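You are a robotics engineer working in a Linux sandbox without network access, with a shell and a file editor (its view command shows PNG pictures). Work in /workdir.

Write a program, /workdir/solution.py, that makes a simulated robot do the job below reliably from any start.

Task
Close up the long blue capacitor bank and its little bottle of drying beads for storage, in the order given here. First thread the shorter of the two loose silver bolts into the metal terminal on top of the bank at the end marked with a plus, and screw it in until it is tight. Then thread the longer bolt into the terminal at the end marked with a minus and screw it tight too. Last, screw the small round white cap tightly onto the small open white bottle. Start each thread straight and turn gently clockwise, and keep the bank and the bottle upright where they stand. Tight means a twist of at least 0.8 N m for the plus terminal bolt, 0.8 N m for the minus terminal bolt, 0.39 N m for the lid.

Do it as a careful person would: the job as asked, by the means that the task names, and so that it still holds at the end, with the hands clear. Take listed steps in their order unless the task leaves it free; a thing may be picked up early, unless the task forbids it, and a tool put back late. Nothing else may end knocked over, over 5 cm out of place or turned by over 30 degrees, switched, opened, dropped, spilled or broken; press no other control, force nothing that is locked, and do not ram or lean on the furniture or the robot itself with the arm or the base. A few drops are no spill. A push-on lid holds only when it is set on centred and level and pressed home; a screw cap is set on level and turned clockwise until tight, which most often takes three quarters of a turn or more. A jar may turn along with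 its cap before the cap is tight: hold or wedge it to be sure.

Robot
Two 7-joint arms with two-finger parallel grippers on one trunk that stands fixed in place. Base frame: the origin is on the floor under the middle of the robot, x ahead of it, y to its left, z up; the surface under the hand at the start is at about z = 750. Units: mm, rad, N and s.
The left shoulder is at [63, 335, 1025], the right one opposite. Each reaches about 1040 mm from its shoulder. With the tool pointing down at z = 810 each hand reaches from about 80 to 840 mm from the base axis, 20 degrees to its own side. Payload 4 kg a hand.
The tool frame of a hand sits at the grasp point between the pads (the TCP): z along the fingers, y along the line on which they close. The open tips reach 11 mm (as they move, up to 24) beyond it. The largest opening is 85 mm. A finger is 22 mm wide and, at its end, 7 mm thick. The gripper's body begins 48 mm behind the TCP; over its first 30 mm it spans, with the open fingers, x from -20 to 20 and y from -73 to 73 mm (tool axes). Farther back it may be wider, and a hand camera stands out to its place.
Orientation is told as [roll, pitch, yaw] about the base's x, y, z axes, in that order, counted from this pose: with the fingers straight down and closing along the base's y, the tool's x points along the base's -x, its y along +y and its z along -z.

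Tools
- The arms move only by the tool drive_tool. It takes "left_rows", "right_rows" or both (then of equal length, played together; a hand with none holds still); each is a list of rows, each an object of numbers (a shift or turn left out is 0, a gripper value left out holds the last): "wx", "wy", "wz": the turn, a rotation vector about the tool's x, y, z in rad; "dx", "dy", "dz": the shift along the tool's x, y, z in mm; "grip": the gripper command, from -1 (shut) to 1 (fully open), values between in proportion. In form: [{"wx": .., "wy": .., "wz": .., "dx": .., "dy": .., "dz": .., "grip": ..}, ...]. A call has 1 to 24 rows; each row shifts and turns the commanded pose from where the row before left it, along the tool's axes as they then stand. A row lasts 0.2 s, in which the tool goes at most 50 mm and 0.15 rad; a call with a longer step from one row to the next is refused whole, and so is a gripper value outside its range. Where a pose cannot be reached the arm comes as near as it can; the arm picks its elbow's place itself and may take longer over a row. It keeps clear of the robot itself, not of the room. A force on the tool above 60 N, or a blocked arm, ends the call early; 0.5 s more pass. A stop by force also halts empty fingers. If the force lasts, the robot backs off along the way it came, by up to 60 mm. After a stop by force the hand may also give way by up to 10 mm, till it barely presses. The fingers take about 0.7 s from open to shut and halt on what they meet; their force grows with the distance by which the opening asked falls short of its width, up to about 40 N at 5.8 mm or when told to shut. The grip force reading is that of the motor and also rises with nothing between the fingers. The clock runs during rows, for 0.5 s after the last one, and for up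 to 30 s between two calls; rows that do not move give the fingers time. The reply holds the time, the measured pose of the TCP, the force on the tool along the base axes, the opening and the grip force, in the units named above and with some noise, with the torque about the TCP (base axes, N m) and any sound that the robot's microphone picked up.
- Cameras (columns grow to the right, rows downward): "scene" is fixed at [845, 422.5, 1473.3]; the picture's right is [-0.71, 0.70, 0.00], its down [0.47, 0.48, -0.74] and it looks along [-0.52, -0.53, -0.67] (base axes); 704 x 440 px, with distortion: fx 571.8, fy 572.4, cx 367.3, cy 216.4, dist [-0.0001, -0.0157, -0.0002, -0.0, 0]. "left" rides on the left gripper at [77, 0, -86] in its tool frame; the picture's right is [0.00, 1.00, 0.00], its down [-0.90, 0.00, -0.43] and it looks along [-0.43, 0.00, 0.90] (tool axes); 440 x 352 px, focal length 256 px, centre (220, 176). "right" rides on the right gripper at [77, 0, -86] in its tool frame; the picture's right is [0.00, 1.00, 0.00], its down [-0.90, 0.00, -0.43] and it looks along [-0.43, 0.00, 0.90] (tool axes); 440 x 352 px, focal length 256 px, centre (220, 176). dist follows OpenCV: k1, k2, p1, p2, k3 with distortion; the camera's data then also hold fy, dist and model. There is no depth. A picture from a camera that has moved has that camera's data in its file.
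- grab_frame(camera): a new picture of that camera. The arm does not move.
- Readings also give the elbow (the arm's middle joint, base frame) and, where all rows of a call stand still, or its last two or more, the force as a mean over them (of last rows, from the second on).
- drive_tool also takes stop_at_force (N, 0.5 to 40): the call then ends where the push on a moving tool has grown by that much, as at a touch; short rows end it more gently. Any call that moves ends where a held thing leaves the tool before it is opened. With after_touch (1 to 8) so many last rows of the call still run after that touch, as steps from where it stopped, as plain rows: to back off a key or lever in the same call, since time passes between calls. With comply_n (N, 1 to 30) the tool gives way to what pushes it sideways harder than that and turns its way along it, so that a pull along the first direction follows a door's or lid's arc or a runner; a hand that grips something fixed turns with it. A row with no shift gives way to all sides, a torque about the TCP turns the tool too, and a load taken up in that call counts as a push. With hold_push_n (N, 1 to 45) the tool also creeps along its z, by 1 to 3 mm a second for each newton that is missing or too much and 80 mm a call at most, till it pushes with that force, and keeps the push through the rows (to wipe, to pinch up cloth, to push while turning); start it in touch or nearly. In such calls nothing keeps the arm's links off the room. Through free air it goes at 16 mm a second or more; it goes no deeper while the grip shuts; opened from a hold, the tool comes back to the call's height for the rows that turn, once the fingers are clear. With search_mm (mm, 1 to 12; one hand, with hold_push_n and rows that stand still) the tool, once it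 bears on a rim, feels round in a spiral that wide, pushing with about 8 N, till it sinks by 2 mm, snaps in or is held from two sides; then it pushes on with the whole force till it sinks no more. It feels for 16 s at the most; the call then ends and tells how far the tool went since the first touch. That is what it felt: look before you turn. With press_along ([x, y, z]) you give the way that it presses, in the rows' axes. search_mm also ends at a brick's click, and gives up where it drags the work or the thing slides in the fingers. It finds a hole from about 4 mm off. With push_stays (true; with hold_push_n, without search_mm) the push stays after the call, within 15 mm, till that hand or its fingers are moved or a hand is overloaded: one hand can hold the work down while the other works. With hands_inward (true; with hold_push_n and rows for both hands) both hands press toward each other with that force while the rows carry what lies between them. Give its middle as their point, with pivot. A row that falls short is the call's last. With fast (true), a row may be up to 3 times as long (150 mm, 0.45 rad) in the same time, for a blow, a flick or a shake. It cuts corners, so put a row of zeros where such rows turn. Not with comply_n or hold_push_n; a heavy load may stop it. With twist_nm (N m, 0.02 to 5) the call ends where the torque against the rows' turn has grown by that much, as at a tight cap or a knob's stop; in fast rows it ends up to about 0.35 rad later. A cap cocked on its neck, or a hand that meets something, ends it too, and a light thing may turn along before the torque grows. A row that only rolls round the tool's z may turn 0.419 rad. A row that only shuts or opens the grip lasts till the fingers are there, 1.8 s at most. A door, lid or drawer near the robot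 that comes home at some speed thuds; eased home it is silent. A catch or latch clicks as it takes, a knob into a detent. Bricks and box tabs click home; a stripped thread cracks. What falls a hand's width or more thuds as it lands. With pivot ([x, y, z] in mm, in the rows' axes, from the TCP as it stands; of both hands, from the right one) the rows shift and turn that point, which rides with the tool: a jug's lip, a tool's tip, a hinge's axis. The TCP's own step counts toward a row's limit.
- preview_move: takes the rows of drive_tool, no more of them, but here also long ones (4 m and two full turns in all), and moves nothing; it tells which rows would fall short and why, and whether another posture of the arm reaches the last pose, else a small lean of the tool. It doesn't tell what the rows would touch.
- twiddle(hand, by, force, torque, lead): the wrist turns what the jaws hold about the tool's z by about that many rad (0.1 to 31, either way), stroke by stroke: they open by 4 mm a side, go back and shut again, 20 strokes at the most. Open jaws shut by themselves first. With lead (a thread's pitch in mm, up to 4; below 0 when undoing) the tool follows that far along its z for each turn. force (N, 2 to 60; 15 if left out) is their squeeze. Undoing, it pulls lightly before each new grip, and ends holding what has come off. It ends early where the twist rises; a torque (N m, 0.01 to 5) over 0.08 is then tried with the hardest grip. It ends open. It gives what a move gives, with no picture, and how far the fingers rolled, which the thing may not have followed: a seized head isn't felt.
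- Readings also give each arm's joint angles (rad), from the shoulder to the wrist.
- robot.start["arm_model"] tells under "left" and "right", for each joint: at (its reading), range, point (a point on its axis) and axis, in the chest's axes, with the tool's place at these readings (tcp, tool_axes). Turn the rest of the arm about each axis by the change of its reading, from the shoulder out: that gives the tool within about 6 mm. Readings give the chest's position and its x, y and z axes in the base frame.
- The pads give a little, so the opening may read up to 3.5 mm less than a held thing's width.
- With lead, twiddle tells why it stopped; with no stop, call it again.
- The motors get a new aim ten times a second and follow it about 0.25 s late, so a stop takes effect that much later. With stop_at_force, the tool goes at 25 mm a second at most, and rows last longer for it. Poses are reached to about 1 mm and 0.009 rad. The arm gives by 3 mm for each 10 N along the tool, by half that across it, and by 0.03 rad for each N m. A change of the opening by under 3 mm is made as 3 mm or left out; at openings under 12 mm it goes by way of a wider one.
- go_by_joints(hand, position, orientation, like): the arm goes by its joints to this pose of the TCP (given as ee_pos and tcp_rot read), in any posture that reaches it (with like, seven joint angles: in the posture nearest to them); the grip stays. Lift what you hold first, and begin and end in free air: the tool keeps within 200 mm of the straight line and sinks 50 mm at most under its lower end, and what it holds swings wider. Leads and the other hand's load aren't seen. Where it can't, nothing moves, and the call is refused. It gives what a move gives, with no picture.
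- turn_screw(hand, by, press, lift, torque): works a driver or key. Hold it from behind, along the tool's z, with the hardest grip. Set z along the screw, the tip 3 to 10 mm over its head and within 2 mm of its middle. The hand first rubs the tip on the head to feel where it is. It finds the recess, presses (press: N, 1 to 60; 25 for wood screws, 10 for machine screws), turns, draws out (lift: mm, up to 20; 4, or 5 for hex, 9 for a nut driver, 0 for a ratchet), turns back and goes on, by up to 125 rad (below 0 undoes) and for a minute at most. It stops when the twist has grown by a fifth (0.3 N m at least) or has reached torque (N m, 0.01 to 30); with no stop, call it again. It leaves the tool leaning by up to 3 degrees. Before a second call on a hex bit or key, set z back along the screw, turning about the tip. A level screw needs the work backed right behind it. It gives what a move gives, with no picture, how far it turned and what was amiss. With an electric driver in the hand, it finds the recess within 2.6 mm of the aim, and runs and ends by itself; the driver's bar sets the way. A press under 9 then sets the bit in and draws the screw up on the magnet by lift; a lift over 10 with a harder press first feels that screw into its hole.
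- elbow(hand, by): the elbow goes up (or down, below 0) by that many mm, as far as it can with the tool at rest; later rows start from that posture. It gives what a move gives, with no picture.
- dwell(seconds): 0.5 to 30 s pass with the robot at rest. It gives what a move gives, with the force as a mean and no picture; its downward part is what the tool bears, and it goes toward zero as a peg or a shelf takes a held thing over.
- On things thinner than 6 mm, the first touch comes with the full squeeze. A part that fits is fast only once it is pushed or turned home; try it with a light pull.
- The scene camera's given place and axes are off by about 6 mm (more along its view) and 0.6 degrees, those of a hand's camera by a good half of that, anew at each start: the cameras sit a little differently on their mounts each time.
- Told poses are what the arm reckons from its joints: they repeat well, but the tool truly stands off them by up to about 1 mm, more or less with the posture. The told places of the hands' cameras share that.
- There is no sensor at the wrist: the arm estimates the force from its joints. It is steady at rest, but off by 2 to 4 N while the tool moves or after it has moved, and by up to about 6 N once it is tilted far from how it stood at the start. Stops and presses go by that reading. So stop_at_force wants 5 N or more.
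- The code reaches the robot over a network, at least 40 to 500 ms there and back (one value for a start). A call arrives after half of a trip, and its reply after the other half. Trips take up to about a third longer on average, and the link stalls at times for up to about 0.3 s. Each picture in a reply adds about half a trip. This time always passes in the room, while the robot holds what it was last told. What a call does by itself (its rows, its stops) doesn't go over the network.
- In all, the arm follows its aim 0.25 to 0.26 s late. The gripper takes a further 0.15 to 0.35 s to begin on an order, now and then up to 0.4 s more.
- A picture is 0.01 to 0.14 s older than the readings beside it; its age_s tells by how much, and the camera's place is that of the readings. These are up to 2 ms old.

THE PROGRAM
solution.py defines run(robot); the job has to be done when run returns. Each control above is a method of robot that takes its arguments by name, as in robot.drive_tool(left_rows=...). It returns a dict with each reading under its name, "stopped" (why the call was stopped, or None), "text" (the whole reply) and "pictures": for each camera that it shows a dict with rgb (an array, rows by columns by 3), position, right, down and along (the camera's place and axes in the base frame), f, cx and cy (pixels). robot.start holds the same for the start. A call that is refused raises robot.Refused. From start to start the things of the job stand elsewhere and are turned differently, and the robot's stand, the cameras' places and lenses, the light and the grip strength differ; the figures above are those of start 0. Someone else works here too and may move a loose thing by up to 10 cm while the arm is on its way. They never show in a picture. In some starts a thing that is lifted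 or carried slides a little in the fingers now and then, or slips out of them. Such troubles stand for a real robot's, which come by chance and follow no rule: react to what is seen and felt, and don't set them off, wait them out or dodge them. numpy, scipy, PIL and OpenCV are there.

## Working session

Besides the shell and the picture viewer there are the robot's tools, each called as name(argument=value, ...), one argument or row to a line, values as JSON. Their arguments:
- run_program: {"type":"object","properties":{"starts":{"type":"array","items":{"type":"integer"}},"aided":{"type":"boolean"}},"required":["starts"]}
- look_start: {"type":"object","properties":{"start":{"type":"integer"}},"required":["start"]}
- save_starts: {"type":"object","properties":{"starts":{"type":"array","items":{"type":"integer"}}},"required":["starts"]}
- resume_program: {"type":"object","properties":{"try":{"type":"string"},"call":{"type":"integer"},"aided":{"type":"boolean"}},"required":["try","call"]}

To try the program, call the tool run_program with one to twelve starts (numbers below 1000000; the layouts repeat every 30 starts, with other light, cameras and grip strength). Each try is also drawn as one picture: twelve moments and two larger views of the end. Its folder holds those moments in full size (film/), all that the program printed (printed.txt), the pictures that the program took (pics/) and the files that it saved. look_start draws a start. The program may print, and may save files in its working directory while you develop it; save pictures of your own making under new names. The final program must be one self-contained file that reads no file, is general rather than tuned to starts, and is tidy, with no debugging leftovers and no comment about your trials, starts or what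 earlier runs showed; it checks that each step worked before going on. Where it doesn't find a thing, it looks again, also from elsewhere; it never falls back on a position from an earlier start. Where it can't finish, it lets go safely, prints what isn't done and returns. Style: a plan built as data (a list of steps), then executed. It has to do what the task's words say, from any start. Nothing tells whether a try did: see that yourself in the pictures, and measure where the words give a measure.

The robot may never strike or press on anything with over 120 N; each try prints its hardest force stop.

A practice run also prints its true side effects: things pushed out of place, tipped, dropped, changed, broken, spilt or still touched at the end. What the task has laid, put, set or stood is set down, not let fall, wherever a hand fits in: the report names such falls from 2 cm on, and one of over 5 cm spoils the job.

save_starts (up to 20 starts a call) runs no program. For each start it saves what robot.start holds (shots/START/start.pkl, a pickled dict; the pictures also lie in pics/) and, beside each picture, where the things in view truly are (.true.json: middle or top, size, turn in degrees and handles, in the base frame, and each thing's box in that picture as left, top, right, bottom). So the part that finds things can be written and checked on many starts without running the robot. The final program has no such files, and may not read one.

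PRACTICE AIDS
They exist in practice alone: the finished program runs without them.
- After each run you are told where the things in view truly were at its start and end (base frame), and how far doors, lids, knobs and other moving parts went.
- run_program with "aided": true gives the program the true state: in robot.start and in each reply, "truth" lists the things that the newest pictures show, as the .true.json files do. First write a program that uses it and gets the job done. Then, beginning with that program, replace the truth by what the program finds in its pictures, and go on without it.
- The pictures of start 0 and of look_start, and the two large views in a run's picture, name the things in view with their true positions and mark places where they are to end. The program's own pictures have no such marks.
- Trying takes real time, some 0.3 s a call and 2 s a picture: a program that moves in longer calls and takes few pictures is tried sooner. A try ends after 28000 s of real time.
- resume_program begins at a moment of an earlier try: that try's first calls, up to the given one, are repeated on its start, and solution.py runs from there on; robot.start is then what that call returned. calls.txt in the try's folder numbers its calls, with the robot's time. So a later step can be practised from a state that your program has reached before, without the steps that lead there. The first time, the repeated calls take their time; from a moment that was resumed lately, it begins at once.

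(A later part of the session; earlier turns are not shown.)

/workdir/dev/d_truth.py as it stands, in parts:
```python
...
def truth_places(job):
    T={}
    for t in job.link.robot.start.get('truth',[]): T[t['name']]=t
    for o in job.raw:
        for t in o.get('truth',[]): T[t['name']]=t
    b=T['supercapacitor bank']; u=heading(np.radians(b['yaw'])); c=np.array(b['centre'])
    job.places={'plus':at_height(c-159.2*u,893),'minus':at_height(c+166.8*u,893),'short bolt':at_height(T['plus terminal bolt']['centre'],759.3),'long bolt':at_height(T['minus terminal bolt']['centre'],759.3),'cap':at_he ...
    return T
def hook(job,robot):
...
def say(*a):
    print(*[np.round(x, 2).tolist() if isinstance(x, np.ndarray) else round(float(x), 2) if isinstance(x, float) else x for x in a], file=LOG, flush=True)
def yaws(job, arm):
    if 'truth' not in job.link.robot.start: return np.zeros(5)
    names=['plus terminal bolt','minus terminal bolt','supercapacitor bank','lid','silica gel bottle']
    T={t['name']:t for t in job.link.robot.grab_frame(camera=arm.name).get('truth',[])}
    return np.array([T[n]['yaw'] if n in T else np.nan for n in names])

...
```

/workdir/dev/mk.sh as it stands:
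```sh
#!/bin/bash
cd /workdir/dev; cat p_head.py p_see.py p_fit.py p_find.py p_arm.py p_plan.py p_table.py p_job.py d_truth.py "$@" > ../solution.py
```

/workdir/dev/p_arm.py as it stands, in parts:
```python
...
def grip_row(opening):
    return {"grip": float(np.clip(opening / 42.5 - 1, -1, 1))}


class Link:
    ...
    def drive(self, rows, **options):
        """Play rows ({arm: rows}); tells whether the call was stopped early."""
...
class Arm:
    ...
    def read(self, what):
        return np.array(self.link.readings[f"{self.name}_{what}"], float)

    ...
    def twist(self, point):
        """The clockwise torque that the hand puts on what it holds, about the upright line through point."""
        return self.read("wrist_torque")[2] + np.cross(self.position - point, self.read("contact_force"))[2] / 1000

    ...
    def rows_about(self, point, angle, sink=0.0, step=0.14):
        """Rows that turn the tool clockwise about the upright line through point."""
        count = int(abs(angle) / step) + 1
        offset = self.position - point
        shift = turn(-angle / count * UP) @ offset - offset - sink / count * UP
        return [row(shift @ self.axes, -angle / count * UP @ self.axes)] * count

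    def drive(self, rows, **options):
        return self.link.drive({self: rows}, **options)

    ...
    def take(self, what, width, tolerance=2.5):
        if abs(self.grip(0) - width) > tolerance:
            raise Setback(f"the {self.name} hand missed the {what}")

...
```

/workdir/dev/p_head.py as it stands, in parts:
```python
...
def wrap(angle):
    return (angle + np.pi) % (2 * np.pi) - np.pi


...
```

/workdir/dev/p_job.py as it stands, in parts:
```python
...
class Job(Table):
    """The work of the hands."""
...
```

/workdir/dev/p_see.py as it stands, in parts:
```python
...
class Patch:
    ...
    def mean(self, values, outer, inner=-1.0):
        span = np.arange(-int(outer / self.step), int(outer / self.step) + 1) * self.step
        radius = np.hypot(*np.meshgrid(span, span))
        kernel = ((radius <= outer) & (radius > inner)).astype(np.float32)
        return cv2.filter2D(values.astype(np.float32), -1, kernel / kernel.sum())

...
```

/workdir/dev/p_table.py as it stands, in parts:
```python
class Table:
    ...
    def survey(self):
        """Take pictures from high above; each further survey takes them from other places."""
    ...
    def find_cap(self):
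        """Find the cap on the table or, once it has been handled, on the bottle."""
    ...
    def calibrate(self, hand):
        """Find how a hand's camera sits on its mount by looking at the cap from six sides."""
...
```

```bash
cd /workdir/runs; cat > ../dev/tw.py <<'E'
import re,sys,glob,numpy as np
nan=np.nan
for d in sorted(glob.glob(f'/workdir/runs/{sys.argv[1]}_start*')):
    L=open(d+'/log.txt').read().split('STEP')
    for i,b in enumerate(L):
        if 'tighten the' in b.split('\n')[0]:
            k=0 if 'short' in b.split('\n')[0] else 1
            rows=[(eval(m[0]),float(m[1]),eval(m[2]),eval(m[3])) for m in re.findall(r'twists (\[.*?\]) peak (\S+) (\[.*?\]) (\[.*?\])',b)]
            if not rows: continue
            strokes=[eval(x.replace(' ',',').replace('[,','[').replace(',,',',').replace(',,',',').replace(',,',',').replace('[,','['))[k] for x in re.findall(r'stroke tw \S+ (\[.*?\])',L[i-1])]
            st=re.search(r'stance (\S+) (\S+) (\S+) (\[.*?\])',b)
            y0=rows[0][3][k]-rows[0][3][2]
            print(d[-3:],'sl'[k],st[2][0],st[3],eval(st[4]),'grip',rows[1][2][0],'strokes',strokes[-5:],'gain',[float((y0-(r[3][k]-r[3][2])+180)%360-180) for r in rows[1:]],'peaks',[r[1] for r in rows[1:]],'idle sd',round(np.std(rows[0][0]),2))
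E
python ../dev/tw.py 040; grep -n "60 N\|above 60\|force on the tool" 040_start189/trace.txt | grep -v "as much as" | cut -c1-300; tail -3 040_start182/log.txt | cut -c1-200;  tail -3 040_start185/log.txt | cut -c1-200; free -g
```

```text
180 s l 12.0 [90.0, 26.36, 90.0] grip 36.8 strokes [-20.0, -174.0, -174.0, -174.0, -174.0] gain [11.0, 12.0, 12.0] peaks [1.0, 0.77, 0.71] idle sd 0.2
180 l r 12.0 [-90.0, 26.36, 90.0] grip 36.9 strokes [14.0, -139.0, -139.0, -139.0, -139.0] gain [12.0, 12.0, 12.0] peaks [0.91, 0.96, 0.67] idle sd 0.18
181 s r 102.0 [-90.0, 26.36, 90.0] grip 37.8 strokes [22.0, -158.0, 166.0, 166.0, 166.0] gain [11.0, 12.0, 12.0, 12.0, 12.0] peaks [0.56, 0.78, 0.86, 0.76, 0.92] idle sd 0.19
181 l l 276.0 [90.0, 26.36, 90.0] grip 37.8 strokes [33.0, -147.0, 179.0, 179.0, 179.0] gain [12.0, 12.0] peaks [0.7, 1.2] idle sd 0.18
183 s l 342.0 [90.0, 26.36, 90.0] grip 34.1 strokes [-16.0, -171.0, -171.0, -171.0, -172.0] gain [13.0, 13.0, 13.0] peaks [0.97, 0.83, 0.78] idle sd 0.13
183 l r 12.0 [-90.0, 26.36, 90.0] grip 33.6 strokes [-166.0, -166.0, -166.0, -166.0, -166.0] gain [12.0, 12.0, 12.0] peaks [0.93, 0.95, 0.89] idle sd 0.16
184 s r 348.0 [90.0, 26.36, 90.0] grip 32.7 strokes [-17.0, -167.0, -168.0, -168.0, -168.0] gain [13.0, 14.0, 14.0, 14.0, 13.0, 14.0] peaks [0.87, 0.7, 0.67, 0.59, 0.78, 0.93] idle sd 0.18
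184 l l 336.0 [90.0, 26.36, 90.0] grip 32.8 strokes [-38.0, 168.0, 168.0, 168.0, 168.0] gain [12.0, 12.0, 12.0] peaks [0.84, 1.03, 0.81] idle sd 0.19
186 s r 6.0 [-90.0, 26.36, 90.0] grip 34.9 strokes [28.0, -125.0, -126.0, -126.0, -126.0] gain [10.0, 11.0, 11.0, 11.0, 11.0, 11.0] peaks [0.63, 0.67, 0.68, 0.58, 0.63, 0.59] idle sd 0.08
186 l l 336.0 [90.0, 26.36, 90.0] grip 34.2 strokes [-34.0, 166.0, 166.0, 166.0, 166.0] gain [11.0, 11.0, 11.0, 11.0, 12.0, 12.0] peaks [0.84, 0.83, 0.85, 0.77, 0.89, 0.86] idle sd 0.18
188 s r 12.0 [-90.0, 26.36, 90.0] grip 31.4 strokes [11.0, -169.0, 56.0, 56.0, 56.0] gain [12.0, 12.0, 12.0] peaks [0.92, 0.88, 0.86] idle sd 0.1
188 l l 354.0 [90.0, 26.36, 90.0] grip 31.0 strokes [-45.0, 162.0, 162.0, 162.0, 162.0] gain [12.0, 11.0, 12.0] peaks [0.9, 0.98, 0.78] idle sd 0.12
189 s l 342.0 [90.0, 26.36, 90.0] grip 44.5 strokes [-25.0, 178.0, 178.0, 178.0, 178.0] gain [12.0, 16.0, 16.0] peaks [0.88, 1.01, 0.96] idle sd 0.15
189 l l 276.0 [90.0, 26.36, 90.0] grip 43.5 strokes [19.0, -137.0, -137.0, -137.0, -137.0] gain [14.0, 16.0, 16.0] peaks [1.14, 1.03, 1.3] idle sd 0.12
190 s l 6.0 [90.0, 26.36, 90.0] grip 29.8 strokes [37.0, -117.0, -117.0, -117.0, -117.0] gain [12.0, 12.0, 12.0] peaks [0.83, 1.07, 0.65] idle sd 0.12
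190 l l 276.0 [90.0, 26.36, 90.0] grip 29.7 strokes [12.0, -169.0, 159.0, 159.0, 159.0] gain [12.0, 12.0, 12.0] peaks [0.78, 0.99, 0.77] idle sd 0.13
433:1158.8 drive r 3 [509.6, 38.9, 912.6] [0, 0, -174] [0.7, 0.8, 0.0, 1.2, -0.0, 1.2, -0.6] el [284, -151, 1333] F [-1.7, -4.7, 1.7] 28.0 stopped in row 3 (right hand): the force on the tool passed its limit at 60 N (the reading ['stops so far: 1, the hardest at 60 N']
434:1160.7 drive l 5 [510.2, 55.0, 903.4] [-2, 80, 91] [-0.5, 1.1, -0.7, 1.9, 1.9, -0.9, -0.4] el [389, 521, 1205] F [3.1, -4.3, -3.0] 26.7  ['stops so far: 1, the hardest at 60 N']
435:1160.7 drive r 5 [509.6, 39.1, 912.5] [0, 0, -176] [0.7, 0.8, 0.0, 1.2, -0.0, 1.2, -0.6] el [284, -149, 1332] F [-2.8, -4.5, 0.5] 28.0  ['stops so far: 1, the hardest at 60 N']
436:1162.5 drive l 5 [510.8, 54.9, 903.6] [-2, 80, 89] [-0.5, 1.1, -0.6, 1.8, 2.0, -0.9, -0.4] el [393, 514, 1205] F [2.7, -3.9, -2.8] 26.7  ['stops so far: 1, the hardest at 60 N']
437:1162.5 drive r 5 [509.7, 39.2, 912.5] [0, 0, -179] [0.7, 0.8, 0.0, 1.2, -0.0, 1.2, -0.6] el [283, -148, 1332] F [-2.9, -4.3, 2.3] 28.0  ['stops so far: 1, the hardest at 60 N']
438:1164.4 drive l 5 [511.4, 54.8, 903.5] [-2, 80, 87] [-0.5, 1.1, -0.6, 1.8, 2.0, -1.0, -0.5] el [396, 508, 1205] F [-0.2, -3.8, -2.5] 26.7  ['stops so far: 1, the hardest at 60 N']
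439:1164.4 drive r 5 [509.7, 39.2, 912.5] [0, 0, 179] [0.7, 0.8, 0.0, 1.2, -0.0, 1.2, -0.7] el [283, -147, 1331] F [-3.0, -4.2, 0.6] 28.0  ['stops so far: 1, the hardest at 60 N']
440:1166.3 drive l 5 [511.9, 54.7, 903.5] [-2, 80, 85] [-0.5, 1.1, -0.6, 1.8, 2.1, -1.0, -0.5] el [399, 503, 1204] F [2.4, -4.0, -2.7] 26.7  ['stops so far: 1, the hardest at 60 N']
441:1166.3 drive r 5 [509.7, 39.3, 912.5] [0, 0, 177] [0.7, 0.8, 0.1, 1.2, -0.0, 1.2, -0.7] el [280, -145, 1332] F [-2.4, -3.9, 0.4] 28.0  ['stops so far: 1, the hardest at 60 N']
442:1168.1 drive l 5 [512.7, 54.6, 903.2] [-2, 80, 82] [-0.4, 1.1, -0.6, 1.7, 2.1, -1.0, -0.6] el [403, 496, 1203] F [1.9, -4.5, -3.2] 27.2  ['stops so far: 1, the hardest at 60 N']
443:1168.1 drive r 5 [509.9, 39.4, 912.4] [0, 0, 175] [0.7, 0.8, 0.1, 1.2, -0.0, 1.2, -0.7] el [280, -144, 1331] F [-2.5, -4.1, 0.7] 27.6  ['stops so far: 1, the hardest at 60 N']
444:1170.0 drive l 5 [513.1, 54.7, 903.2] [-2, 80, 80] [-0.4, 1.1, -0.6, 1.7, 2.2, -1.1, -0.6] el [408, 489, 1201] F [1.9, -3.2, -1.7] 27.6  ['stops so far: 1, the hardest at 60 N']
445:1170.0 drive r 5 [509.8, 39.8, 912.4] [0, 0, 173] [0.7, 0.8, 0.1, 1.2, -0.0, 1.2, -0.8] el [278, -142, 1332] F [-0.7, -3.9, 0.3] 27.6  ['stops so far: 1, the hardest at 60 N']
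446:1171.8 drive l 5 [514.0, 55.1, 903.5] [-2, 80, 78] [-0.4, 1.2, -0.6, 1.6, 2.2, -1.1, -0.6] el [412, 482, 1198] F [1.7, -4.2, -0.9] 27.6  ['stops so far: 1, the hardest at 60 N']
447:1171.8 drive r 5 [510.0, 39.9, 912.5] [0, 0, 170] [0.7, 0.8, 0.1, 1.2, -0.1, 1.2, -0.8] el [278, -141, 1331] F [-1.0, -4.6, 0.5] 27.6  ['stops so far: 1, the hardest at 60 N']
448:1173.7 drive l 5 [514.4, 54.8, 903.7] [-2, 80, 76] [-0.4, 1.2, -0.6, 1.6, 2.2, -1.2, -0.7] el [416, 476, 1196] F [1.7, -1.5, 0.1] 27.6  ['stops so far: 1, the hardest at 60 N']
449:1173.7 drive r 5 [509.9, 39.9, 912.4] [0, 0, 169] [0.7, 0.8, 0.1, 1.2, -0.1, 1.2, -0.8] el [277, -140, 1331] F [-0.9, -4.6, 0.5] 27.6  ['stops so far: 1, the hardest at 60 N']
450:1175.6 drive l 5 [515.1, 54.8, 903.5] [-2, 80, 74] [-0.4, 1.2, -0.6, 1.5, 2.3, -1.2, -0.7] el [420, 470, 1192] F [1.4, -2.1, -1.0] 27.6  ['stops so far: 1, the hardest at 60 N']
451:1175.6 drive r 5 [509.8, 40.0, 912.4] [0, 0, 166] [0.7, 0.8, 0.1, 1.2, -0.1, 1.2, -0.9] el [276, -140, 1332] F [-1.8, -5.3, 1.1] 27.6  ['stops so far: 1, the hardest at 60 N']
452:1177.4 drive l 5 [515.7, 54.5, 903.7] [-1, 80, 72] [-0.3, 1.2, -0.5, 1.5, 2.3, -1.3, -0.7] el [424, 463, 1189] F [2.6, -1.9, -0.8] 27.6  ['stops so far: 1, the hardest at 60 N']
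453:1177.4 drive r 5 [510.0, 40.0, 912.4] [0, 0, 164] [0.7, 0.8, 0.1, 1.2, -0.1, 1.2, -0.9] el [275, -138, 1331] F [-2.6, -4.3, 1.3] 27.6  ['stops so far: 1, the hardest at 60 N']
454:1179.3 drive l 5 [516.1, 54.4, 903.5] [-2, 80, 69] [-0.3, 1.2, -0.5, 1.4, 2.3, -1.3, -0.8] el [429, 457, 1182] F [2.2, -2.2, -0.3] 27.6  ['stops so far: 1, the hardest at 60 N']
455:1179.3 drive r 5 [509.9, 40.2, 912.4] [0, 0, 161] [0.7, 0.8, 0.1, 1.2, -0.1, 1.2, -1.0] el [275, -137, 1330] F [-1.2, -4.1, 0.1] 27.6  ['stops so far: 1, the hardest at 60 N']
456:1181.8 drive l 3 [515.4, 54.2, 903.4] [-2, 80, 68] [-0.3, 1.2, -0.5, 1.4, 2.3, -1.3, -0.8] el [431, 454, 1180] F [0.1, -1.5, -0.8] 40.0  ['stops so far: 1, the hardest at 60 N']
457:1181.8 drive r 3 [509.3, 40.6, 911.8] [0, 0, 160] [0.8, 0.8, 0.1, 1.2, -0.1, 1.2, -1.0] el [275, -136, 1330] F [-2.1, -1.1, -0.2] 40.0  ['stops so far: 1, the hardest at 60 N']
458:1183.7 drive l 5 [509.1, 55.8, 903.7] [-2, 80, 94] [-0.5, 1.1, -0.7, 1.9, 1.9, -0.8, -0.3] el [385, 528, 1205] F [0.7, -1.9, -2.3] 40.0  ['stops so far: 1, the hardest at 60 N']
459:1183.7 drive r 5 [508.5, 40.1, 912.1] [0, 0, -174] [0.7, 0.8, 0.0, 1.2, -0.0, 1.2, -0.6] el [284, -150, 1332] F [-0.8, -1.4, 0.7] 40.0  ['stops so far: 1, the hardest at 60 N']
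460:1185.8 drive l 3 [509.1, 55.7, 903.7] [-2, 80, 94] [-0.5, 1.1, -0.7, 1.9, 1.9, -0.8, -0.3] el [385, 528, 1204] F [0.5, -1.7, -2.2] 27.6  ['stops so far: 1, the hardest at 60 N']
461:1187.6 drive r 3 [509.0, 39.3, 912.3] [0, 0, -174] [0.7, 0.8, 0.0, 1.2, -0.0, 1.2, -0.6] el [284, -150, 1332] F [-0.3, -3.9, 1.3] 27.6  ['stops so far: 1, the hardest at 60 N']
462:1189.4 drive l 5 [509.6, 55.5, 903.7] [-2, 80, 93] [-0.5, 1.1, -0.7, 1.9, 1.9, -0.9, -0.4] el [387, 523, 1205] F [3.1, -2.3, -2.4] 27.6  ['stops so far: 1, the hardest at 60 N']
463:1189.4 drive r 5 [509.3, 39.5, 912.3] [0, 0, -175] [0.7, 0.8, 0.0, 1.2, -0.0, 1.2, -0.6] el [284, -148, 1331] F [-0.9, -4.0, 1.5] 27.6  ['stops so far: 1, the hardest at 60 N']
464:1191.3 drive l 5 [510.4, 55.4, 903.9] [-1, 80, 91] [-0.5, 1.1, -0.7, 1.8, 2.0, -0.9, -0.4] el [391, 517, 1206] F [3.3, -1.7, -1.2] 27.6  ['stops so far: 1, the hardest at 60 N']
465:1191.3 drive r 5 [509.9, 39.3, 912.6] [0, 0, -178] [0.7, 0.8, 0.0, 1.2, -0.0, 1.2, -0.6] el [283, -148, 1332] F [0.3, -3.2, 1.1] 27.6  ['stops so far: 1, the hardest at 60 N']
466:1193.2 drive l 5 [511.1, 55.2, 903.9] [-1, 80, 89] [-0.5, 1.1, -0.6, 1.8, 2.0, -0.9, -0.5] el [394, 511, 1206] F [3.2, -2.6, -1.1] 27.6  ['stops so far: 1, the hardest at 60 N']
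467:1193.2 drive r 5 [509.5, 39.4, 912.6] [0, 0, -180] [0.7, 0.8, 0.0, 1.2, -0.0, 1.2, -0.7] el [281, -147, 1332] F [0.5, -3.2, 1.2] 27.6  ['stops so far: 1, the hardest at 60 N']
468:1195.0 drive l 5 [511.7, 55.2, 903.9] [-1, 80, 87] [-0.5, 1.1, -0.6, 1.8, 2.1, -1.0, -0.5] el [398, 504, 1206] F [3.1, -2.2, -0.2] 27.6  ['stops so far: 1, the hardest at 60 N']
469:1195.0 drive r 5 [509.5, 39.5, 912.6] [0, 0, 178] [0.7, 0.8, 0.1, 1.2, -0.0, 1.2, -0.7] el [280, -145, 1332] F [-1.2, -3.3, 1.4] 27.6  ['stops so far: 1, the hardest at 60 N']
470:1196.9 drive l 5 [512.9, 55.5, 903.8] [-2, 80, 84] [-0.4, 1.1, -0.6, 1.7, 2.1, -1.0, -0.6] el [401, 498, 1205] F [4.0, -2.1, -0.1] 27.6  ['stops so far: 1, the hardest at 60 N']
471:1196.9 drive r 5 [509.9, 39.8, 912.5] [0, 0, 175] [0.7, 0.8, 0.1, 1.2, -0.0, 1.2, -0.7] el [280, -144, 1332] F [-0.3, -1.3, 0.7] 27.6  ['stops so far: 1, the hardest at 60 N']
472:1198.8 drive l 5 [513.3, 55.0, 903.8] [-2, 80, 81] [-0.4, 1.1, -0.6, 1.7, 2.2, -1.1, -0.6] el [406, 490, 1203] F [2.8, -2.2, -0.5] 27.2  ['stops so far: 1, the hardest at 60 N']
473:1198.8 drive r 5 [509.3, 40.0, 912.4] [0, 0, 173] [0.7, 0.8, 0.1, 1.2, -0.0, 1.2, -0.8] el [279, -143, 1331] F [0.5, -1.0, 0.4] 28.0  ['stops so far: 1, the hardest at 60 N']
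474:1200.6 drive l 5 [513.7, 54.9, 903.9] [-2, 80, 79] [-0.4, 1.1, -0.6, 1.6, 2.2, -1.1, -0.6] el [410, 484, 1201] F [4.4, -2.8, -1.1] 26.7  ['stops so far: 1, the hardest at 60 N']
475:1200.6 drive r 5 [509.3, 40.2, 912.4] [0, 0, 170] [0.7, 0.8, 0.1, 1.2, -0.1, 1.2, -0.8] el [278, -142, 1331] F [-1.4, -0.5, -0.1] 28.0  ['stops so far: 1, the hardest at 60 N']
476:1202.4 drive l 5 [514.5, 54.7, 904.0] [-2, 80, 76] [-0.4, 1.2, -0.6, 1.6, 2.2, -1.2, -0.7] el [415, 477, 1197] F [2.8, -3.1, -0.6] 26.7  ['stops so far: 1, the hardest at 60 N']
477:1202.4 drive r 5 [509.4, 40.2, 912.4] [0, 0, 168] [0.7, 0.8, 0.1, 1.2, -0.1, 1.2, -0.9] el [276, -141, 1332] F [0.5, 0.3, 0.4] 28.0  ['stops so far: 1, the hardest at 60 N']
478:1204.3 drive l 5 [515.4, 54.4, 904.0] [-2, 80, 74] [-0.4, 1.2, -0.6, 1.5, 2.3, -1.2, -0.7] el [419, 470, 1193] F [2.9, -4.3, -0.2] 27.2  ['stops so far: 1, the hardest at 60 N']
479:1204.3 drive r 5 [509.4, 40.3, 912.3] [0, 0, 166] [0.7, 0.8, 0.1, 1.2, -0.1, 1.2, -0.9] el [276, -140, 1331] F [-0.3, 0.1, 1.3] 27.6  ['stops so far: 1, the hardest at 60 N']
480:1206.1 drive l 5 [516.0, 54.6, 903.8] [-3, 80, 71] [-0.3, 1.2, -0.6, 1.5, 2.3, -1.3, -0.7] el [424, 466, 1187] F [2.9, -3.5, -0.7] 27.6  ['stops so far: 1, the hardest at 60 N']
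481:1206.1 drive r 5 [509.2, 40.5, 912.3] [0, 0, 164] [0.7, 0.8, 0.1, 1.2, -0.1, 1.2, -0.9] el [276, -139, 1331] F [-2.7, -1.1, 1.8] 27.6  ['stops so far: 1, the hardest at 60 N']
482:1208.0 drive l 5 [516.6, 54.8, 903.7] [-3, 80, 69] [-0.3, 1.2, -0.6, 1.4, 2.3, -1.3, -0.8] el [428, 460, 1182] F [1.5, -1.4, -0.3] 27.6  ['stops so far: 1, the hardest at 60 N']
483:1208.0 drive r 5 [509.4, 40.5, 912.3] [0, 0, 162] [0.7, 0.8, 0.1, 1.2, -0.1, 1.2, -1.0] el [275, -138, 1331] F [-2.2, -2.0, 1.6] 27.6  ['stops so far: 1, the hardest at 60 N']
484:1210.4 drive l 3 [515.2, 54.7, 903.7] [-3, 80, 68] [-0.3, 1.2, -0.6, 1.4, 2.3, -1.3, -0.8] el [429, 458, 1181] F [-1.7, -1.8, -0.7] 40.0  ['stops so far: 1, the hardest at 60 N']
485:1210.4 drive r 3 [508.9, 40.3, 912.4] [0, 0, 161] [0.7, 0.8, 0.1, 1.2, -0.1, 1.2, -1.0] el [275, -138, 1331] F [-2.5, -2.4, 1.5] 40.0  ['stops so far: 1, the hardest at 60 N']
486:1212.3 drive l 5 [508.5, 56.0, 903.3] [-3, 81, 93] [-0.5, 1.2, -0.7, 1.9, 1.9, -0.8, -0.3] el [385, 531, 1200] F [-0.4, -1.5, -2.1] 40.0  ['stops so far: 1, the hardest at 60 N']
487:1212.3 drive r 5 [508.5, 39.5, 912.1] [0, 0, -174] [0.7, 0.8, 0.0, 1.2, -0.0, 1.2, -0.6] el [284, -149, 1332] F [-0.5, -1.8, 1.3] 40.0  ['stops so far: 1, the hardest at 60 N']
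488:1214.4 drive l 3 [509.5, 55.9, 903.2] [-3, 81, 93] [-0.5, 1.2, -0.7, 1.9, 1.9, -0.8, -0.3] el [385, 531, 1200] F [2.0, -0.9, -1.9] 27.2  ['stops so far: 1, the hardest at 60 N']
489:1216.3 drive r 3 [509.3, 39.7, 912.4] [0, 0, -174] [0.7, 0.8, 0.0, 1.2, -0.0, 1.2, -0.6] el [284, -149, 1332] F [0.1, -1.4, 2.4] 27.6  ['stops so far: 1, the hardest at 60 N']
490:1218.2 drive l 5 [509.8, 55.7, 903.2] [-3, 81, 91] [-0.5, 1.1, -0.7, 1.9, 1.9, -0.9, -0.4] el [388, 527, 1201] F [2.6, -2.5, -1.6] 27.6  ['stops so far: 1, the hardest at 60 N']
491:1218.2 drive r 5 [509.4, 39.7, 912.4] [0, 0, -176] [0.7, 0.8, 0.0, 1.2, -0.0, 1.2, -0.6] el [283, -149, 1332] F [0.0, -2.0, 1.8] 27.6  ['stops so far: 1, the hardest at 60 N']
492:1220.1 drive l 5 [510.6, 55.8, 903.4] [-2, 80, 90] [-0.5, 1.1, -0.7, 1.8, 2.0, -0.9, -0.4] el [390, 519, 1204] F [1.9, -1.9, -0.5] 27.6  ['stops so far: 1, the hardest at 60 N']
493:1220.1 drive r 5 [509.0, 39.8, 912.4] [0, 0, -178] [0.7, 0.8, 0.0, 1.2, -0.0, 1.2, -0.6] el [282, -148, 1332] F [-0.8, -1.9, 1.4] 27.6  ['stops so far: 1, the hardest at 60 N']
494:1221.9 drive l 5 [511.2, 56.2, 903.4] [-2, 80, 87] [-0.5, 1.1, -0.6, 1.8, 2.0, -0.9, -0.5] el [394, 513, 1204] F [1.6, -1.7, -1.6] 27.6  ['stops so far: 1, the hardest at 60 N']
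495:1221.9 drive r 5 [509.0, 39.8, 912.4] [0, 0, 180] [0.7, 0.8, 0.0, 1.2, -0.0, 1.2, -0.7] el [281, -147, 1332] F [-0.7, -2.0, 1.5] 27.6  ['stops so far: 1, the hardest at 60 N']
496:1223.8 drive l 5 [511.7, 56.0, 903.4] [-2, 80, 86] [-0.5, 1.1, -0.6, 1.8, 2.1, -1.0, -0.5] el [398, 506, 1203] F [2.0, -1.5, -0.8] 27.6  ['stops so far: 1, the hardest at 60 N']
497:1223.8 drive r 5 [509.0, 39.9, 912.4] [0, 0, 178] [0.7, 0.8, 0.1, 1.2, -0.0, 1.2, -0.7] el [280, -146, 1332] F [-1.1, -1.8, 1.0] 27.6  ['stops so far: 1, the hardest at 60 N']
498:1225.7 drive l 5 [512.2, 55.7, 903.4] [-2, 80, 84] [-0.4, 1.1, -0.6, 1.7, 2.1, -1.0, -0.6] el [401, 501, 1202] F [2.4, -1.8, -1.0] 27.6  ['stops so far: 1, the hardest at 60 N']
499:1225.7 drive r 5 [509.1, 40.0, 912.4] [0, 0, 175] [0.7, 0.8, 0.1, 1.2, -0.0, 1.2, -0.7] el [280, -145, 1332] F [-1.2, -1.9, 0.7] 27.6  ['stops so far: 1, the hardest at 60 N']
500:1228.6 drive l 3 [511.1, 55.7, 903.7] [-2, 80, 83] [-0.4, 1.1, -0.6, 1.7, 2.1, -1.0, -0.6] el [403, 497, 1202] F [-0.8, -1.1, -1.7] 40.0  ['stops so far: 1, the hardest at 60 N']
501:1228.6 drive r 3 [509.1, 40.0, 912.4] [0, 0, 174] [0.7, 0.8, 0.1, 1.2, -0.0, 1.2, -0.8] el [279, -144, 1332] F [-1.4, -1.9, 0.1] 40.0  ['stops so far: 1, the hardest at 60 N']
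< truncated lines 86-104 >
... 1.1] 48.0  ['stops so far: 1, the hardest at 60 N']
521:1280.1 drive l 2 [318.9, 120.3, 775.8] [0, 0, 140] [0.5, 0.6, -0.3, 2.2, 0.4, 0.4, -0.4] el [270, 231, 1376] F [0.2, -0.8, 1.5] 48.4  ['stops so far: 1, the hardest at 60 N']
522:1281.4 drive l 2 [320.1, 118.9, 774.7] [0, 0, 141] [0.5, 0.6, -0.3, 2.2, 0.4, 0.4, -0.4] el [271, 228, 1374] F [-0.5, -1.4, 1.4] 48.0  ['stops so far: 1, the hardest at 60 N']
523:1283.3 drive l 3 [320.1, 118.9, 774.9] [0, 0, 141] [0.5, 0.6, -0.3, 2.2, 0.4, 0.4, -0.4] el [271, 228, 1375] F [-0.5, -1.5, 1.7] 30.4  ['stops so far: 1, the hardest at 60 N']
524:1285.0 drive l 4 [320.2, 119.8, 800.2] [0, 0, 141] [0.4, 0.5, -0.3, 2.2, 0.4, 0.5, -0.4] el [255, 247, 1389] F [-1.2, -0.1, -0.3] 30.4  ['stops so far: 1, the hardest at 60 N']
525:1287.3 drive l 7 [320.1, 119.8, 1008.1] [0, 0, 141] [0.2, 0.1, -0.5, 1.9, 0.1, 1.2, -0.1] el [116, 324, 1442] F [0.1, -0.2, 0.4] 30.4  ['stops so far: 1, the hardest at 60 N']
526:1289.4 drive l 6 [490.1, 160.1, 1008.1] [0, 0, 158] [0.1, 0.4, -0.4, 1.5, 0.2, 1.3, -0.1] el [233, 316, 1408] F [0.4, 0.1, 0.5] 30.4  ['stops so far: 1, the hardest at 60 N']
527:1291.1 drive l 4 [488.0, 157.8, 901.0] [0, 0, 158] [0.1, 0.5, -0.4, 1.7, 0.2, 1.0, -0.2] el [274, 307, 1386] F [-0.1, 0.0, -0.1] 30.4  ['stops so far: 1, the hardest at 60 N']
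528:1292.4 drive l 2 [489.3, 159.5, 901.1] [0, 0, 158] [0.1, 0.5, -0.4, 1.7, 0.2, 1.0, -0.2] el [273, 305, 1387] F [0.4, -0.7, 0.2] 30.4  ['stops so far: 1, the hardest at 60 N']
529:1296.1 drive l 3 [489.0, 158.9, 850.8] [0, 0, 158] [0.2, 0.6, -0.3, 1.7, 0.3, 0.8, -0.2] el [299, 296, 1370] F [-1.0, -0.7, 1.3] 30.4  ['stops so far: 1, the hardest at 60 N']
530:1297.5 drive l 3 [489.6, 159.9, 841.7] [0, 0, 158] [0.2, 0.6, -0.3, 1.7, 0.3, 0.8, -0.2] el [305, 297, 1365] F [-0.4, -0.6, 1.6] 30.4  ['stops so far: 1, the hardest at 60 N']
531:1298.8 drive l 2 [489.6, 160.0, 842.8] [0, 0, 158] [0.2, 0.6, -0.3, 1.7, 0.3, 0.8, -0.2] el [305, 298, 1366] F [-0.3, -0.1, 1.6] 30.4  ['stops so far: 1, the hardest at 60 N']
532:1300.1 drive l 2 [488.7, 159.7, 841.3] [0, 0, 158] [0.2, 0.6, -0.3, 1.7, 0.3, 0.8, -0.2] el [303, 294, 1366] F [0.2, 0.4, 2.0] 30.4  ['stops so far: 1, the hardest at 60 N']
533:1301.4 drive l 2 [489.6, 159.6, 841.9] [0, 0, 158] [0.2, 0.6, -0.3, 1.7, 0.3, 0.8, -0.2] el [305, 297, 1365] F [-0.4, 0.7, 1.8] 30.4  ['stops so far: 1, the hardest at 60 N']
535:1306.7 drive l 3 [489.2, 159.2, 833.6] [0, 0, 158] [0.2, 0.6, -0.3, 1.7, 0.3, 0.8, -0.2] el [309, 295, 1362] F [0.4, -0.2, 0.6] 44.0  ['stops so far: 1, the hardest at 60 N']
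536:1308.4 drive l 4 [489.2, 159.8, 858.5] [0, 0, 158] [0.2, 0.6, -0.3, 1.7, 0.2, 0.9, -0.2] el [296, 300, 1372] F [-0.9, 0.0, 0.6] 44.0  ['stops so far: 1, the hardest at 60 N']
537:1314.7 drive l 5 [488.7, 159.0, 996.8] [0, 0, 158] [0.1, 0.4, -0.4, 1.5, 0.2, 1.2, -0.1] el [235, 314, 1407] F [0.3, -0.6, 0.9] 44.0  ['stops so far: 1, the hardest at 60 N']
538:1318.1 drive l 12 [479.4, 587.0, 1060.1] [0, 0, -149] [-0.6, 0.4, -0.0, 1.2, 0.0, 1.5, 0.0] el [210, 430, 1405] F [0.8, -0.8, 0.0] 44.0  ['stops so far: 1, the hardest at 60 N']
539:1319.4 drive l 2 [480.6, 586.6, 1060.3] [0, 0, -149] [-0.6, 0.4, -0.0, 1.2, 0.0, 1.5, 0.0] el [210, 429, 1405] F [0.9, -1.3, -0.2] 44.0  ['stops so far: 1, the hardest at 60 N']
540:1321.3 drive l 3 [480.6, 586.6, 1060.1] [0, 0, -149] [-0.6, 0.4, -0.0, 1.2, 0.0, 1.5, 0.0] el [210, 429, 1405] F [0.9, -1.3, -0.2] 51.2  ['stops so far: 1, the hardest at 60 N']
541:1331.2 go_by l 0 [447.0, 230.4, 1074.8] [0, 80, 120] [-0.8, 0.4, -0.3, 2.3, 1.7, -1.3, -0.4] el [166, 454, 1413] F [-0.5, -0.2, -2.6] 51.2  ['stops so far: 1, the hardest at 60 N']
542:1333.5 drive l 7 [447.2, 230.3, 861.9] [0, 80, 120] [-0.8, 1.1, -0.2, 2.3, 1.6, -1.2, 0.3] el [329, 594, 1211] F [0.1, 0.3, -1.6] 51.2  ['stops so far: 1, the hardest at 60 N']
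543:1336.9 drive l 3 [446.9, 229.7, 804.0] [0, 80, 120] [-0.7, 1.3, -0.2, 2.2, 1.6, -1.2, 0.4] el [352, 608, 1145] F [-0.6, -1.3, -2.1] 51.2  ['stops so far: 1, the hardest at 60 N']
544:1339.0 drive l 2 [459.5, 209.0, 804.3] [0, 80, 120] [-0.7, 1.3, -0.2, 2.2, 1.6, -1.2, 0.4] el [366, 594, 1143] F [0.1, -1.4, -1.7] 51.2  ['stops so far: 1, the hardest at 60 N']
545:1342.6 drive l 5 [481.8, 170.3, 791.6] [0, 80, 120] [-0.6, 1.3, -0.3, 2.2, 1.4, -1.2, 0.4] el [396, 564, 1124] F [-0.9, -1.6, -1.8] 51.2  ['stops so far: 1, the hardest at 60 N']
546:1343.8 drive l 2 [483.0, 169.6, 791.6] [0, 80, 120] [-0.6, 1.3, -0.3, 2.2, 1.4, -1.2, 0.4] el [396, 563, 1124] F [-0.2, -1.6, -2.0] 51.2  ['stops so far: 1, the hardest at 60 N']
547:1345.2 drive l 2 [481.5, 169.7, 792.1] [0, 80, 120] [-0.6, 1.3, -0.3, 2.2, 1.4, -1.2, 0.4] el [395, 564, 1124] F [0.6, -2.1, -2.0] 51.2  ['stops so far: 1, the hardest at 60 N']
548:1347.2 drive l 3 [481.5, 169.5, 792.0] [0, 80, 120] [-0.6, 1.3, -0.3, 2.2, 1.4, -1.2, 0.4] el [396, 564, 1124] F [0.5, -2.1, -1.9] 27.2  ['stops so far: 1, the hardest at 60 N']
549:1349.1 drive r 3 [480.0, -585.3, 1059.6] [0, 0, 149] [-0.3, 0.5, 0.5, 1.3, -0.2, 1.5, 0.2] el [238, -384, 1402] F [-1.5, -1.1, -0.2] 46.1  ['stops so far: 1, the hardest at 60 N']
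550:1353.8 drive r 19 [374.6, 95.3, 980.2] [0, 0, -155] [0.9, 0.6, -0.1, 1.3, 0.0, 1.3, -0.5] el [207, -157, 1379] F [-1.0, -2.1, -0.1] 46.1  ['stops so far: 1, the hardest at 60 N']
551:1355.8 drive r 5 [488.5, 160.2, 979.6] [0, 0, -155] [0.8, 0.9, -0.0, 0.6, 0.0, 1.6, -0.4] el [291, -82, 1275] F [-1.6, -1.0, 0.0] 46.1  ['stops so far: 1, the hardest at 60 N']
552:1357.5 drive r 4 [487.5, 159.9, 874.1] [0, 0, -155] [0.8, 1.0, -0.1, 0.9, 0.0, 1.3, -0.4] el [298, -77, 1262] F [-1.6, -1.8, -0.7] 46.1  ['stops so far: 1, the hardest at 60 N']
553:1361.1 drive r 5 [486.7, 160.3, 834.4] [0, 0, -154] [0.8, 1.0, -0.0, 0.9, 0.0, 1.2, -0.4] el [301, -70, 1251] F [-1.8, -1.9, 0.3] 46.1  ['stops so far: 1, the hardest at 60 N']
554:1362.3 drive r 2 [485.7, 161.4, 834.7] [0, 0, -155] [0.8, 1.0, -0.0, 0.9, 0.0, 1.2, -0.4] el [303, -70, 1250] F [-2.2, -1.7, 0.6] 46.1  ['stops so far: 1, the hardest at 60 N']
555:1363.6 drive r 2 [486.8, 160.2, 834.9] [0, 0, -155] [0.8, 1.0, -0.0, 0.9, 0.0, 1.2, -0.4] el [302, -72, 1254] F [-2.1, -1.8, 0.8] 46.1  ['stops so far: 1, the hardest at 60 N']
556:1364.8 drive r 2 [486.0, 160.8, 833.4] [0, 0, -154] [0.8, 1.0, -0.0, 0.9, 0.0, 1.2, -0.4] el [303, -70, 1249] F [-1.5, -2.4, 0.6] 46.1  ['stops so far: 1, the hardest at 60 N']
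557:1366.7 drive r 5 [486.2, 161.2, 833.8] [0, 0, -157] [0.8, 1.0, -0.0, 0.9, 0.0, 1.2, -0.5] el [302, -69, 1249] F [-1.4, -2.9, 0.5] 46.1  ['stops so far: 1, the hardest at 60 N']
558:1368.6 drive r 5 [486.3, 161.1, 833.9] [0, 0, -159] [0.8, 1.0, -0.0, 0.9, 0.0, 1.2, -0.5] el [301, -69, 1250] F [-0.8, -1.9, 0.4] 46.1  ['stops so far: 1, the hardest at 60 N']
559:1370.5 drive r 5 [486.4, 161.0, 833.8] [0, 0, -161] [0.8, 1.0, -0.0, 0.9, 0.0, 1.2, -0.5] el [301, -68, 1250] F [-0.6, -1.6, 0.6] 46.1  ['stops so far: 1, the hardest at 60 N']
560:1372.4 drive r 5 [486.5, 160.9, 833.7] [0, 0, -164] [0.8, 1.0, -0.0, 0.9, 0.0, 1.2, -0.6] el [300, -67, 1250] F [-0.3, -1.6, 0.9] 46.1  ['stops so far: 1, the hardest at 60 N']
561:1374.2 drive r 5 [486.3, 161.0, 833.6] [0, 0, -166] [0.8, 1.0, -0.0, 0.9, 0.0, 1.2, -0.6] el [299, -67, 1250] F [-0.3, -1.0, 0.2] 46.1  ['stops so far: 1, the hardest at 60 N']
562:1376.2 drive r 5 [486.5, 160.9, 833.6] [0, 0, -168] [0.9, 1.0, 0.0, 0.9, -0.0, 1.2, -0.6] el [298, -66, 1250] F [-0.6, -1.2, 0.3] 46.1  ['stops so far: 1, the hardest at 60 N']
563:1378.1 drive r 3 [486.5, 160.9, 833.5] [0, 0, -168] [0.9, 1.0, 0.0, 0.9, -0.0, 1.2, -0.6] el [298, -66, 1250] F [-0.5, -1.2, 0.3] 43.3  ['stops so far: 1, the hardest at 60 N']
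564:1379.7 drive r 3 [485.8, 161.3, 834.3] [0, 0, -154] [0.8, 1.0, -0.0, 0.9, 0.0, 1.2, -0.4] el [301, -70, 1251] F [-1.8, -0.6, 0.1] 43.3  ['stops so far: 1, the hardest at 60 N']
565:1381.0 drive r 2 [486.8, 160.2, 833.5] [0, 0, -155] [0.8, 1.0, -0.1, 0.9, 0.0, 1.2, -0.4] el [304, -71, 1249] F [-1.8, -1.0, 0.4] 43.3  ['stops so far: 1, the hardest at 60 N']
566:1382.4 drive r 2 [485.8, 161.2, 833.5] [0, 0, -154] [0.8, 1.0, -0.1, 0.9, 0.0, 1.2, -0.4] el [303, -70, 1249] F [-1.9, -0.9, 0.3] 43.3  ['stops so far: 1, the hardest at 60 N']
567:1384.2 drive r 3 [486.1, 160.8, 833.6] [0, 0, -154] [0.8, 1.0, -0.1, 0.9, 0.0, 1.2, -0.4] el [303, -70, 1249] F [-1.4, -1.3, 0.7] 30.4  ['stops so far: 1, the hardest at 60 N']
568:1389.3 drive r 17 [486.5, 161.6, 832.3] [0, 0, 116] [1.0, 1.0, 0.3, 0.9, -0.3, 1.2, -1.8] el [271, -41, 1247] F [-3.8, -3.6, 6.2] 30.4  ['stops so far: 1, the hardest at 60 N']
569:1392.5 drive r 3 [486.4, 161.4, 832.3] [0, 0, 116] [1.0, 1.0, 0.3, 0.9, -0.3, 1.2, -1.8] el [271, -41, 1246] F [-2.5, -2.4, -0.4] 44.4  ['stops so far: 1, the hardest at 60 N']
570:1395.9 drive r 13 [486.0, 160.6, 827.1] [0, 0, -154] [0.8, 1.0, -0.1, 0.9, 0.1, 1.2, -0.4] el [303, -70, 1249] F [-2.1, -2.0, -0.2] 44.4  ['stops so far: 1, the hardest at 60 N']
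571:1397.2 drive r 2 [486.3, 160.9, 832.8] [0, 0, -154] [0.8, 1.0, -0.1, 0.9, 0.0, 1.2, -0.4] el [304, -70, 1249] F [-2.1, -1.7, 0.2] 44.4  ['stops so far: 1, the hardest at 60 N']
572:1399.2 drive r 3 [486.4, 160.9, 832.5] [0, 0, -154] [0.8, 1.0, -0.1, 0.9, 0.0, 1.2, -0.4] el [304, -70, 1248] F [-2.0, -1.7, 0.3] 30.4  ['stops so far: 1, the hardest at 60 N']
573:1403.5 drive r 17 [486.7, 161.4, 831.4] [0, 0, 116] [1.0, 1.0, 0.3, 0.9, -0.3, 1.2, -1.8] el [270, -41, 1247] F [-2.9, -3.4, 5.3] 30.4  ['stops so far: 1, the hardest at 60 N']
574:1406.3 drive r 3 [486.5, 161.1, 831.4] [0, 0, 116] [1.0, 1.0, 0.3, 0.9, -0.3, 1.2, -1.8] el [271, -41, 1247] F [-1.8, -2.3, -0.2] 44.4  ['stops so far: 1, the hardest at 60 N']
575:1409.8 drive r 13 [486.7, 161.2, 827.7] [0, 0, -154] [0.8, 1.0, -0.1, 0.9, 0.0, 1.2, -0.4] el [304, -70, 1248] F [-2.1, -1.2, 0.8] 44.4  ['stops so far: 1, the hardest at 60 N']
576:1411.0 drive r 2 [486.3, 160.3, 831.4] [0, 0, -154] [0.8, 1.0, -0.1, 0.9, 0.0, 1.2, -0.4] el [304, -71, 1250] F [-1.6, -1.5, 0.2] 44.4  ['stops so far: 1, the hardest at 60 N']
577:1413.1 drive r 3 [486.1, 160.4, 831.3] [0, 0, -154] [0.8, 1.0, -0.1, 0.9, 0.0, 1.2, -0.4] el [304, -71, 1250] F [-2.2, -0.9, 0.5] 30.4  ['stops so far: 1, the hardest at 60 N']
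578:1417.1 drive r 17 [486.3, 161.4, 830.5] [0, 0, 137] [0.9, 1.0, 0.2, 0.9, -0.2, 1.2, -1.5] el [277, -47, 1248] F [-0.2, -1.0, -0.2] 30.4 stopped in row 13 (right hand): the torque grew by the amount asked; the commanded pose is ['stops so far: 1, the hardest at 60 N']
579:1419.7 drive r 3 [486.6, 161.6, 830.5] [0, 0, 137] [0.9, 1.0, 0.2, 0.9, -0.2, 1.2, -1.5] el [277, -48, 1248] F [0.1, -1.2, -0.6] 44.4  ['stops so far: 1, the hardest at 60 N']
580:1422.6 drive r 10 [486.3, 160.4, 830.7] [0, 0, -155] [0.8, 1.0, -0.1, 0.9, 0.1, 1.2, -0.4] el [303, -70, 1250] F [-1.9, -1.4, -0.2] 44.4  ['stops so far: 1, the hardest at 60 N']
581:1424.5 drive r 3 [486.2, 160.5, 830.8] [0, 0, -155] [0.8, 1.0, -0.1, 0.9, 0.1, 1.2, -0.4] el [303, -70, 1250] F [-2.1, -1.1, 0.0] 30.0  ['stops so far: 1, the hardest at 60 N']
582:1426.3 drive r 5 [486.0, 160.3, 830.8] [0, 0, -156] [0.8, 1.0, -0.0, 0.9, 0.0, 1.2, -0.5] el [302, -70, 1250] F [-2.5, -1.8, 0.1] 30.0  ['stops so far: 1, the hardest at 60 N']
583:1428.2 drive r 5 [485.9, 160.4, 830.8] [0, 0, -158] [0.8, 1.0, -0.0, 0.9, 0.0, 1.2, -0.5] el [301, -69, 1250] F [-2.4, -1.7, 0.5] 30.0  ['stops so far: 1, the hardest at 60 N']
584:1430.2 drive r 5 [485.8, 160.4, 830.8] [0, 0, -160] [0.8, 1.0, -0.0, 0.9, 0.0, 1.2, -0.5] el [300, -68, 1250] F [-2.2, -2.2, 0.6] 30.0  ['stops so far: 1, the hardest at 60 N']
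585:1432.0 drive r 5 [485.5, 160.3, 830.6] [0, 0, -163] [0.8, 1.0, -0.0, 0.9, 0.0, 1.2, -0.6] el [299, -67, 1250] F [-2.0, -1.9, 0.1] 30.0  ['stops so far: 1, the hardest at 60 N']
586:1433.9 drive r 5 [485.8, 160.5, 830.6] [0, 0, -165] [0.8, 1.0, -0.0, 0.9, 0.0, 1.2, -0.6] el [299, -66, 1250] F [-3.4, -2.2, 0.5] 30.0  ['stops so far: 1, the hardest at 60 N']
587:1435.8 drive r 5 [485.6, 160.4, 830.6] [0, 0, -167] [0.9, 1.0, -0.0, 0.9, 0.0, 1.2, -0.6] el [298, -66, 1250] F [-2.7, -2.8, 0.1] 30.0  ['stops so far: 1, the hardest at 60 N']
588:1437.7 drive r 5 [485.9, 160.6, 830.6] [0, 0, -169] [0.9, 1.0, 0.0, 0.9, 0.0, 1.2, -0.7] el [298, -65, 1249] F [-2.9, -2.7, 0.4] 30.0  ['stops so far: 1, the hardest at 60 N']
589:1440.3 drive l 3 [481.4, 169.3, 791.9] [1, 80, 120] [-0.6, 1.3, -0.3, 2.2, 1.4, -1.2, 0.4] el [395, 564, 1123] F [0.4, -1.5, -1.6] 51.2  ['stops so far: 1, the hardest at 60 N']
590:1443.0 drive r 9 [486.2, 160.6, 830.7] [0, 0, 168] [0.9, 1.0, 0.1, 0.9, -0.1, 1.2, -1.0] el [289, -58, 1249] F [-1.5, -1.8, 0.3] 30.0  ['stops so far: 1, the hardest at 60 N']
591:1445.5 drive r 3 [486.2, 160.6, 830.7] [0, 0, 168] [0.9, 1.0, 0.1, 0.9, -0.1, 1.2, -1.0] el [289, -58, 1249] F [-1.4, -1.7, 0.2] 44.0  ['stops so far: 1, the hardest at 60 N']
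592:1447.5 drive r 5 [485.8, 160.4, 979.9] [0, 0, 168] [0.9, 0.9, 0.1, 0.6, -0.1, 1.6, -1.0] el [278, -75, 1278] F [-2.7, -1.9, 0.8] 44.0  ['stops so far: 1, the hardest at 60 N']
593:1449.4 drive r 5 [375.0, 94.5, 980.2] [0, 0, 168] [1.0, 0.6, 0.1, 1.3, -0.0, 1.3, -1.1] el [192, -144, 1379] F [-2.2, -1.1, 1.0] 44.0  ['stops so far: 1, the hardest at 60 N']
594:1454.3 drive r 19 [479.4, -584.7, 1059.8] [0, 0, 149] [-0.2, 0.5, 0.5, 1.3, -0.2, 1.5, 0.2] el [241, -382, 1401] F [-2.5, -2.1, 1.1] 44.0  ['stops so far: 1, the hardest at 60 N']
595:1455.6 drive r 2 [480.1, -585.3, 1060.2] [0, 0, 149] [-0.3, 0.5, 0.5, 1.3, -0.2, 1.5, 0.2] el [243, -383, 1400] F [-1.9, -2.4, 0.9] 44.0  ['stops so far: 1, the hardest at 60 N']
596:1457.1 drive l 3 [481.5, 169.3, 791.9] [1, 80, 120] [-0.6, 1.3, -0.3, 2.2, 1.4, -1.2, 0.4] el [395, 564, 1123] F [0.1, -1.0, -2.1] 51.2  ['stops so far: 1, the hardest at 60 N']
597:1458.6 drive l 3 [447.0, 231.1, 803.5] [1, 80, 120] [-0.8, 1.3, -0.2, 2.2, 1.6, -1.2, 0.4] el [351, 610, 1144] F [-0.2, -1.6, -2.0] 51.2  ['stops so far: 1, the hardest at 60 N']
598:1461.1 drive l 8 [446.6, 229.6, 1061.0] [1, 80, 120] [-0.8, 0.4, -0.3, 2.3, 1.7, -1.3, -0.4] el [179, 467, 1405] F [-1.4, -0.7, -1.9] 51.2  ['stops so far: 1, the hardest at 60 N']
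599:1470.7 go_by l 0 [479.6, 587.1, 1060.1] [0, 0, -149] [-0.5, 0.4, 0.0, 1.2, -0.0, 1.4, 0.0] el [210, 427, 1406] F [0.2, -0.9, 0.0] 51.2  ['stops so far: 1, the hardest at 60 N']
STEP 170.9 find the long bolt
  long bolt True 0.38 [430.54, 29.85, 750.0] {'short bolt': 0.13, 'long bolt': 0.35}
STEP 205.3 find the short bolt
STEP 290.7 find the bank
  bank [(0.72, [512.0, 30.0, 893.0]), (0.65, [391.0, -272.0, 893.0]), (0.24, [454.0, -52.0, 893.0]), (0.19, [382.0, -223.0, 893.0]), (0.18, [478.0, 13.0, 893.0]), (0.15, [459.0, -179.0, 893.0]), (0.14
STEP 290.7 find the bottle
               total        used        free      shared  buff/cache   available
Mem:               3           0           3           0           0           3
Swap:              0           0           0
```

```bash
cd /workdir/dev && cat > e42.py <<'E'

def twist_probe(self, centres, hold):
    angles={arm:arm.angle for arm in centres}; turner=self.stance[0].turner
    def gauge():
        R=[]
        for _ in range(3):
            self.link.drive({arm:[{}]*3 for arm in centres})
            R.append([arm.twist(c) for arm,c in centres.items()]+[np.degrees(arm.angle) for arm in centres])
        return np.array(R)
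    say('PROBE start',yaws(self,turner)[:3])
    for total in [0.03,0.06,0.06,0.09,0.09,0.12,0.12,0.15,0.15,0.18,0.18,0.21,0.21,0.25,0.3,0.4,0.15,0.15]:
        for arm in centres: arm.take('washer',28)
        g0=gauge()
        self.link.drive({arm:arm.rows_about(c,total,step=0.016) for arm,c in centres.items()})
        g1=gauge()
        self.link.drive({arm:[grip_row(hold.opening),{},{}] for arm in centres})
        g2=gauge()
        say('PROBE',total,'before',g0.mean(0)[:2],'held',g1[:,:2].T,'open',g2.mean(0)[:2],'diff',(g1-g2).mean(0)[:2],'sum',float((g1-g2).mean(0)[:2].sum()),'spring',(g1-g2).mean(0)[2:],yaws(self,turner)[:3])
        self.link.drive({arm:arm.rows_about(c,wrap(arm.angle-angles[arm]))+[{}] for arm,c in centres.items()})
    return 1.0
Job.twist_washer=twist_probe
def run(robot):
    job=Job(robot); hook(job,robot)
    job.survey(); job.find_cap(); job.calibrate('left'); job.calibrate('right'); truth_places(job)
    for f in (job.pick_bolt,job.start_bolt,job.run_down,job.tighten_bolt): f('short bolt','plus')
E
./mk.sh e42.py
```

```text
(no output)
```

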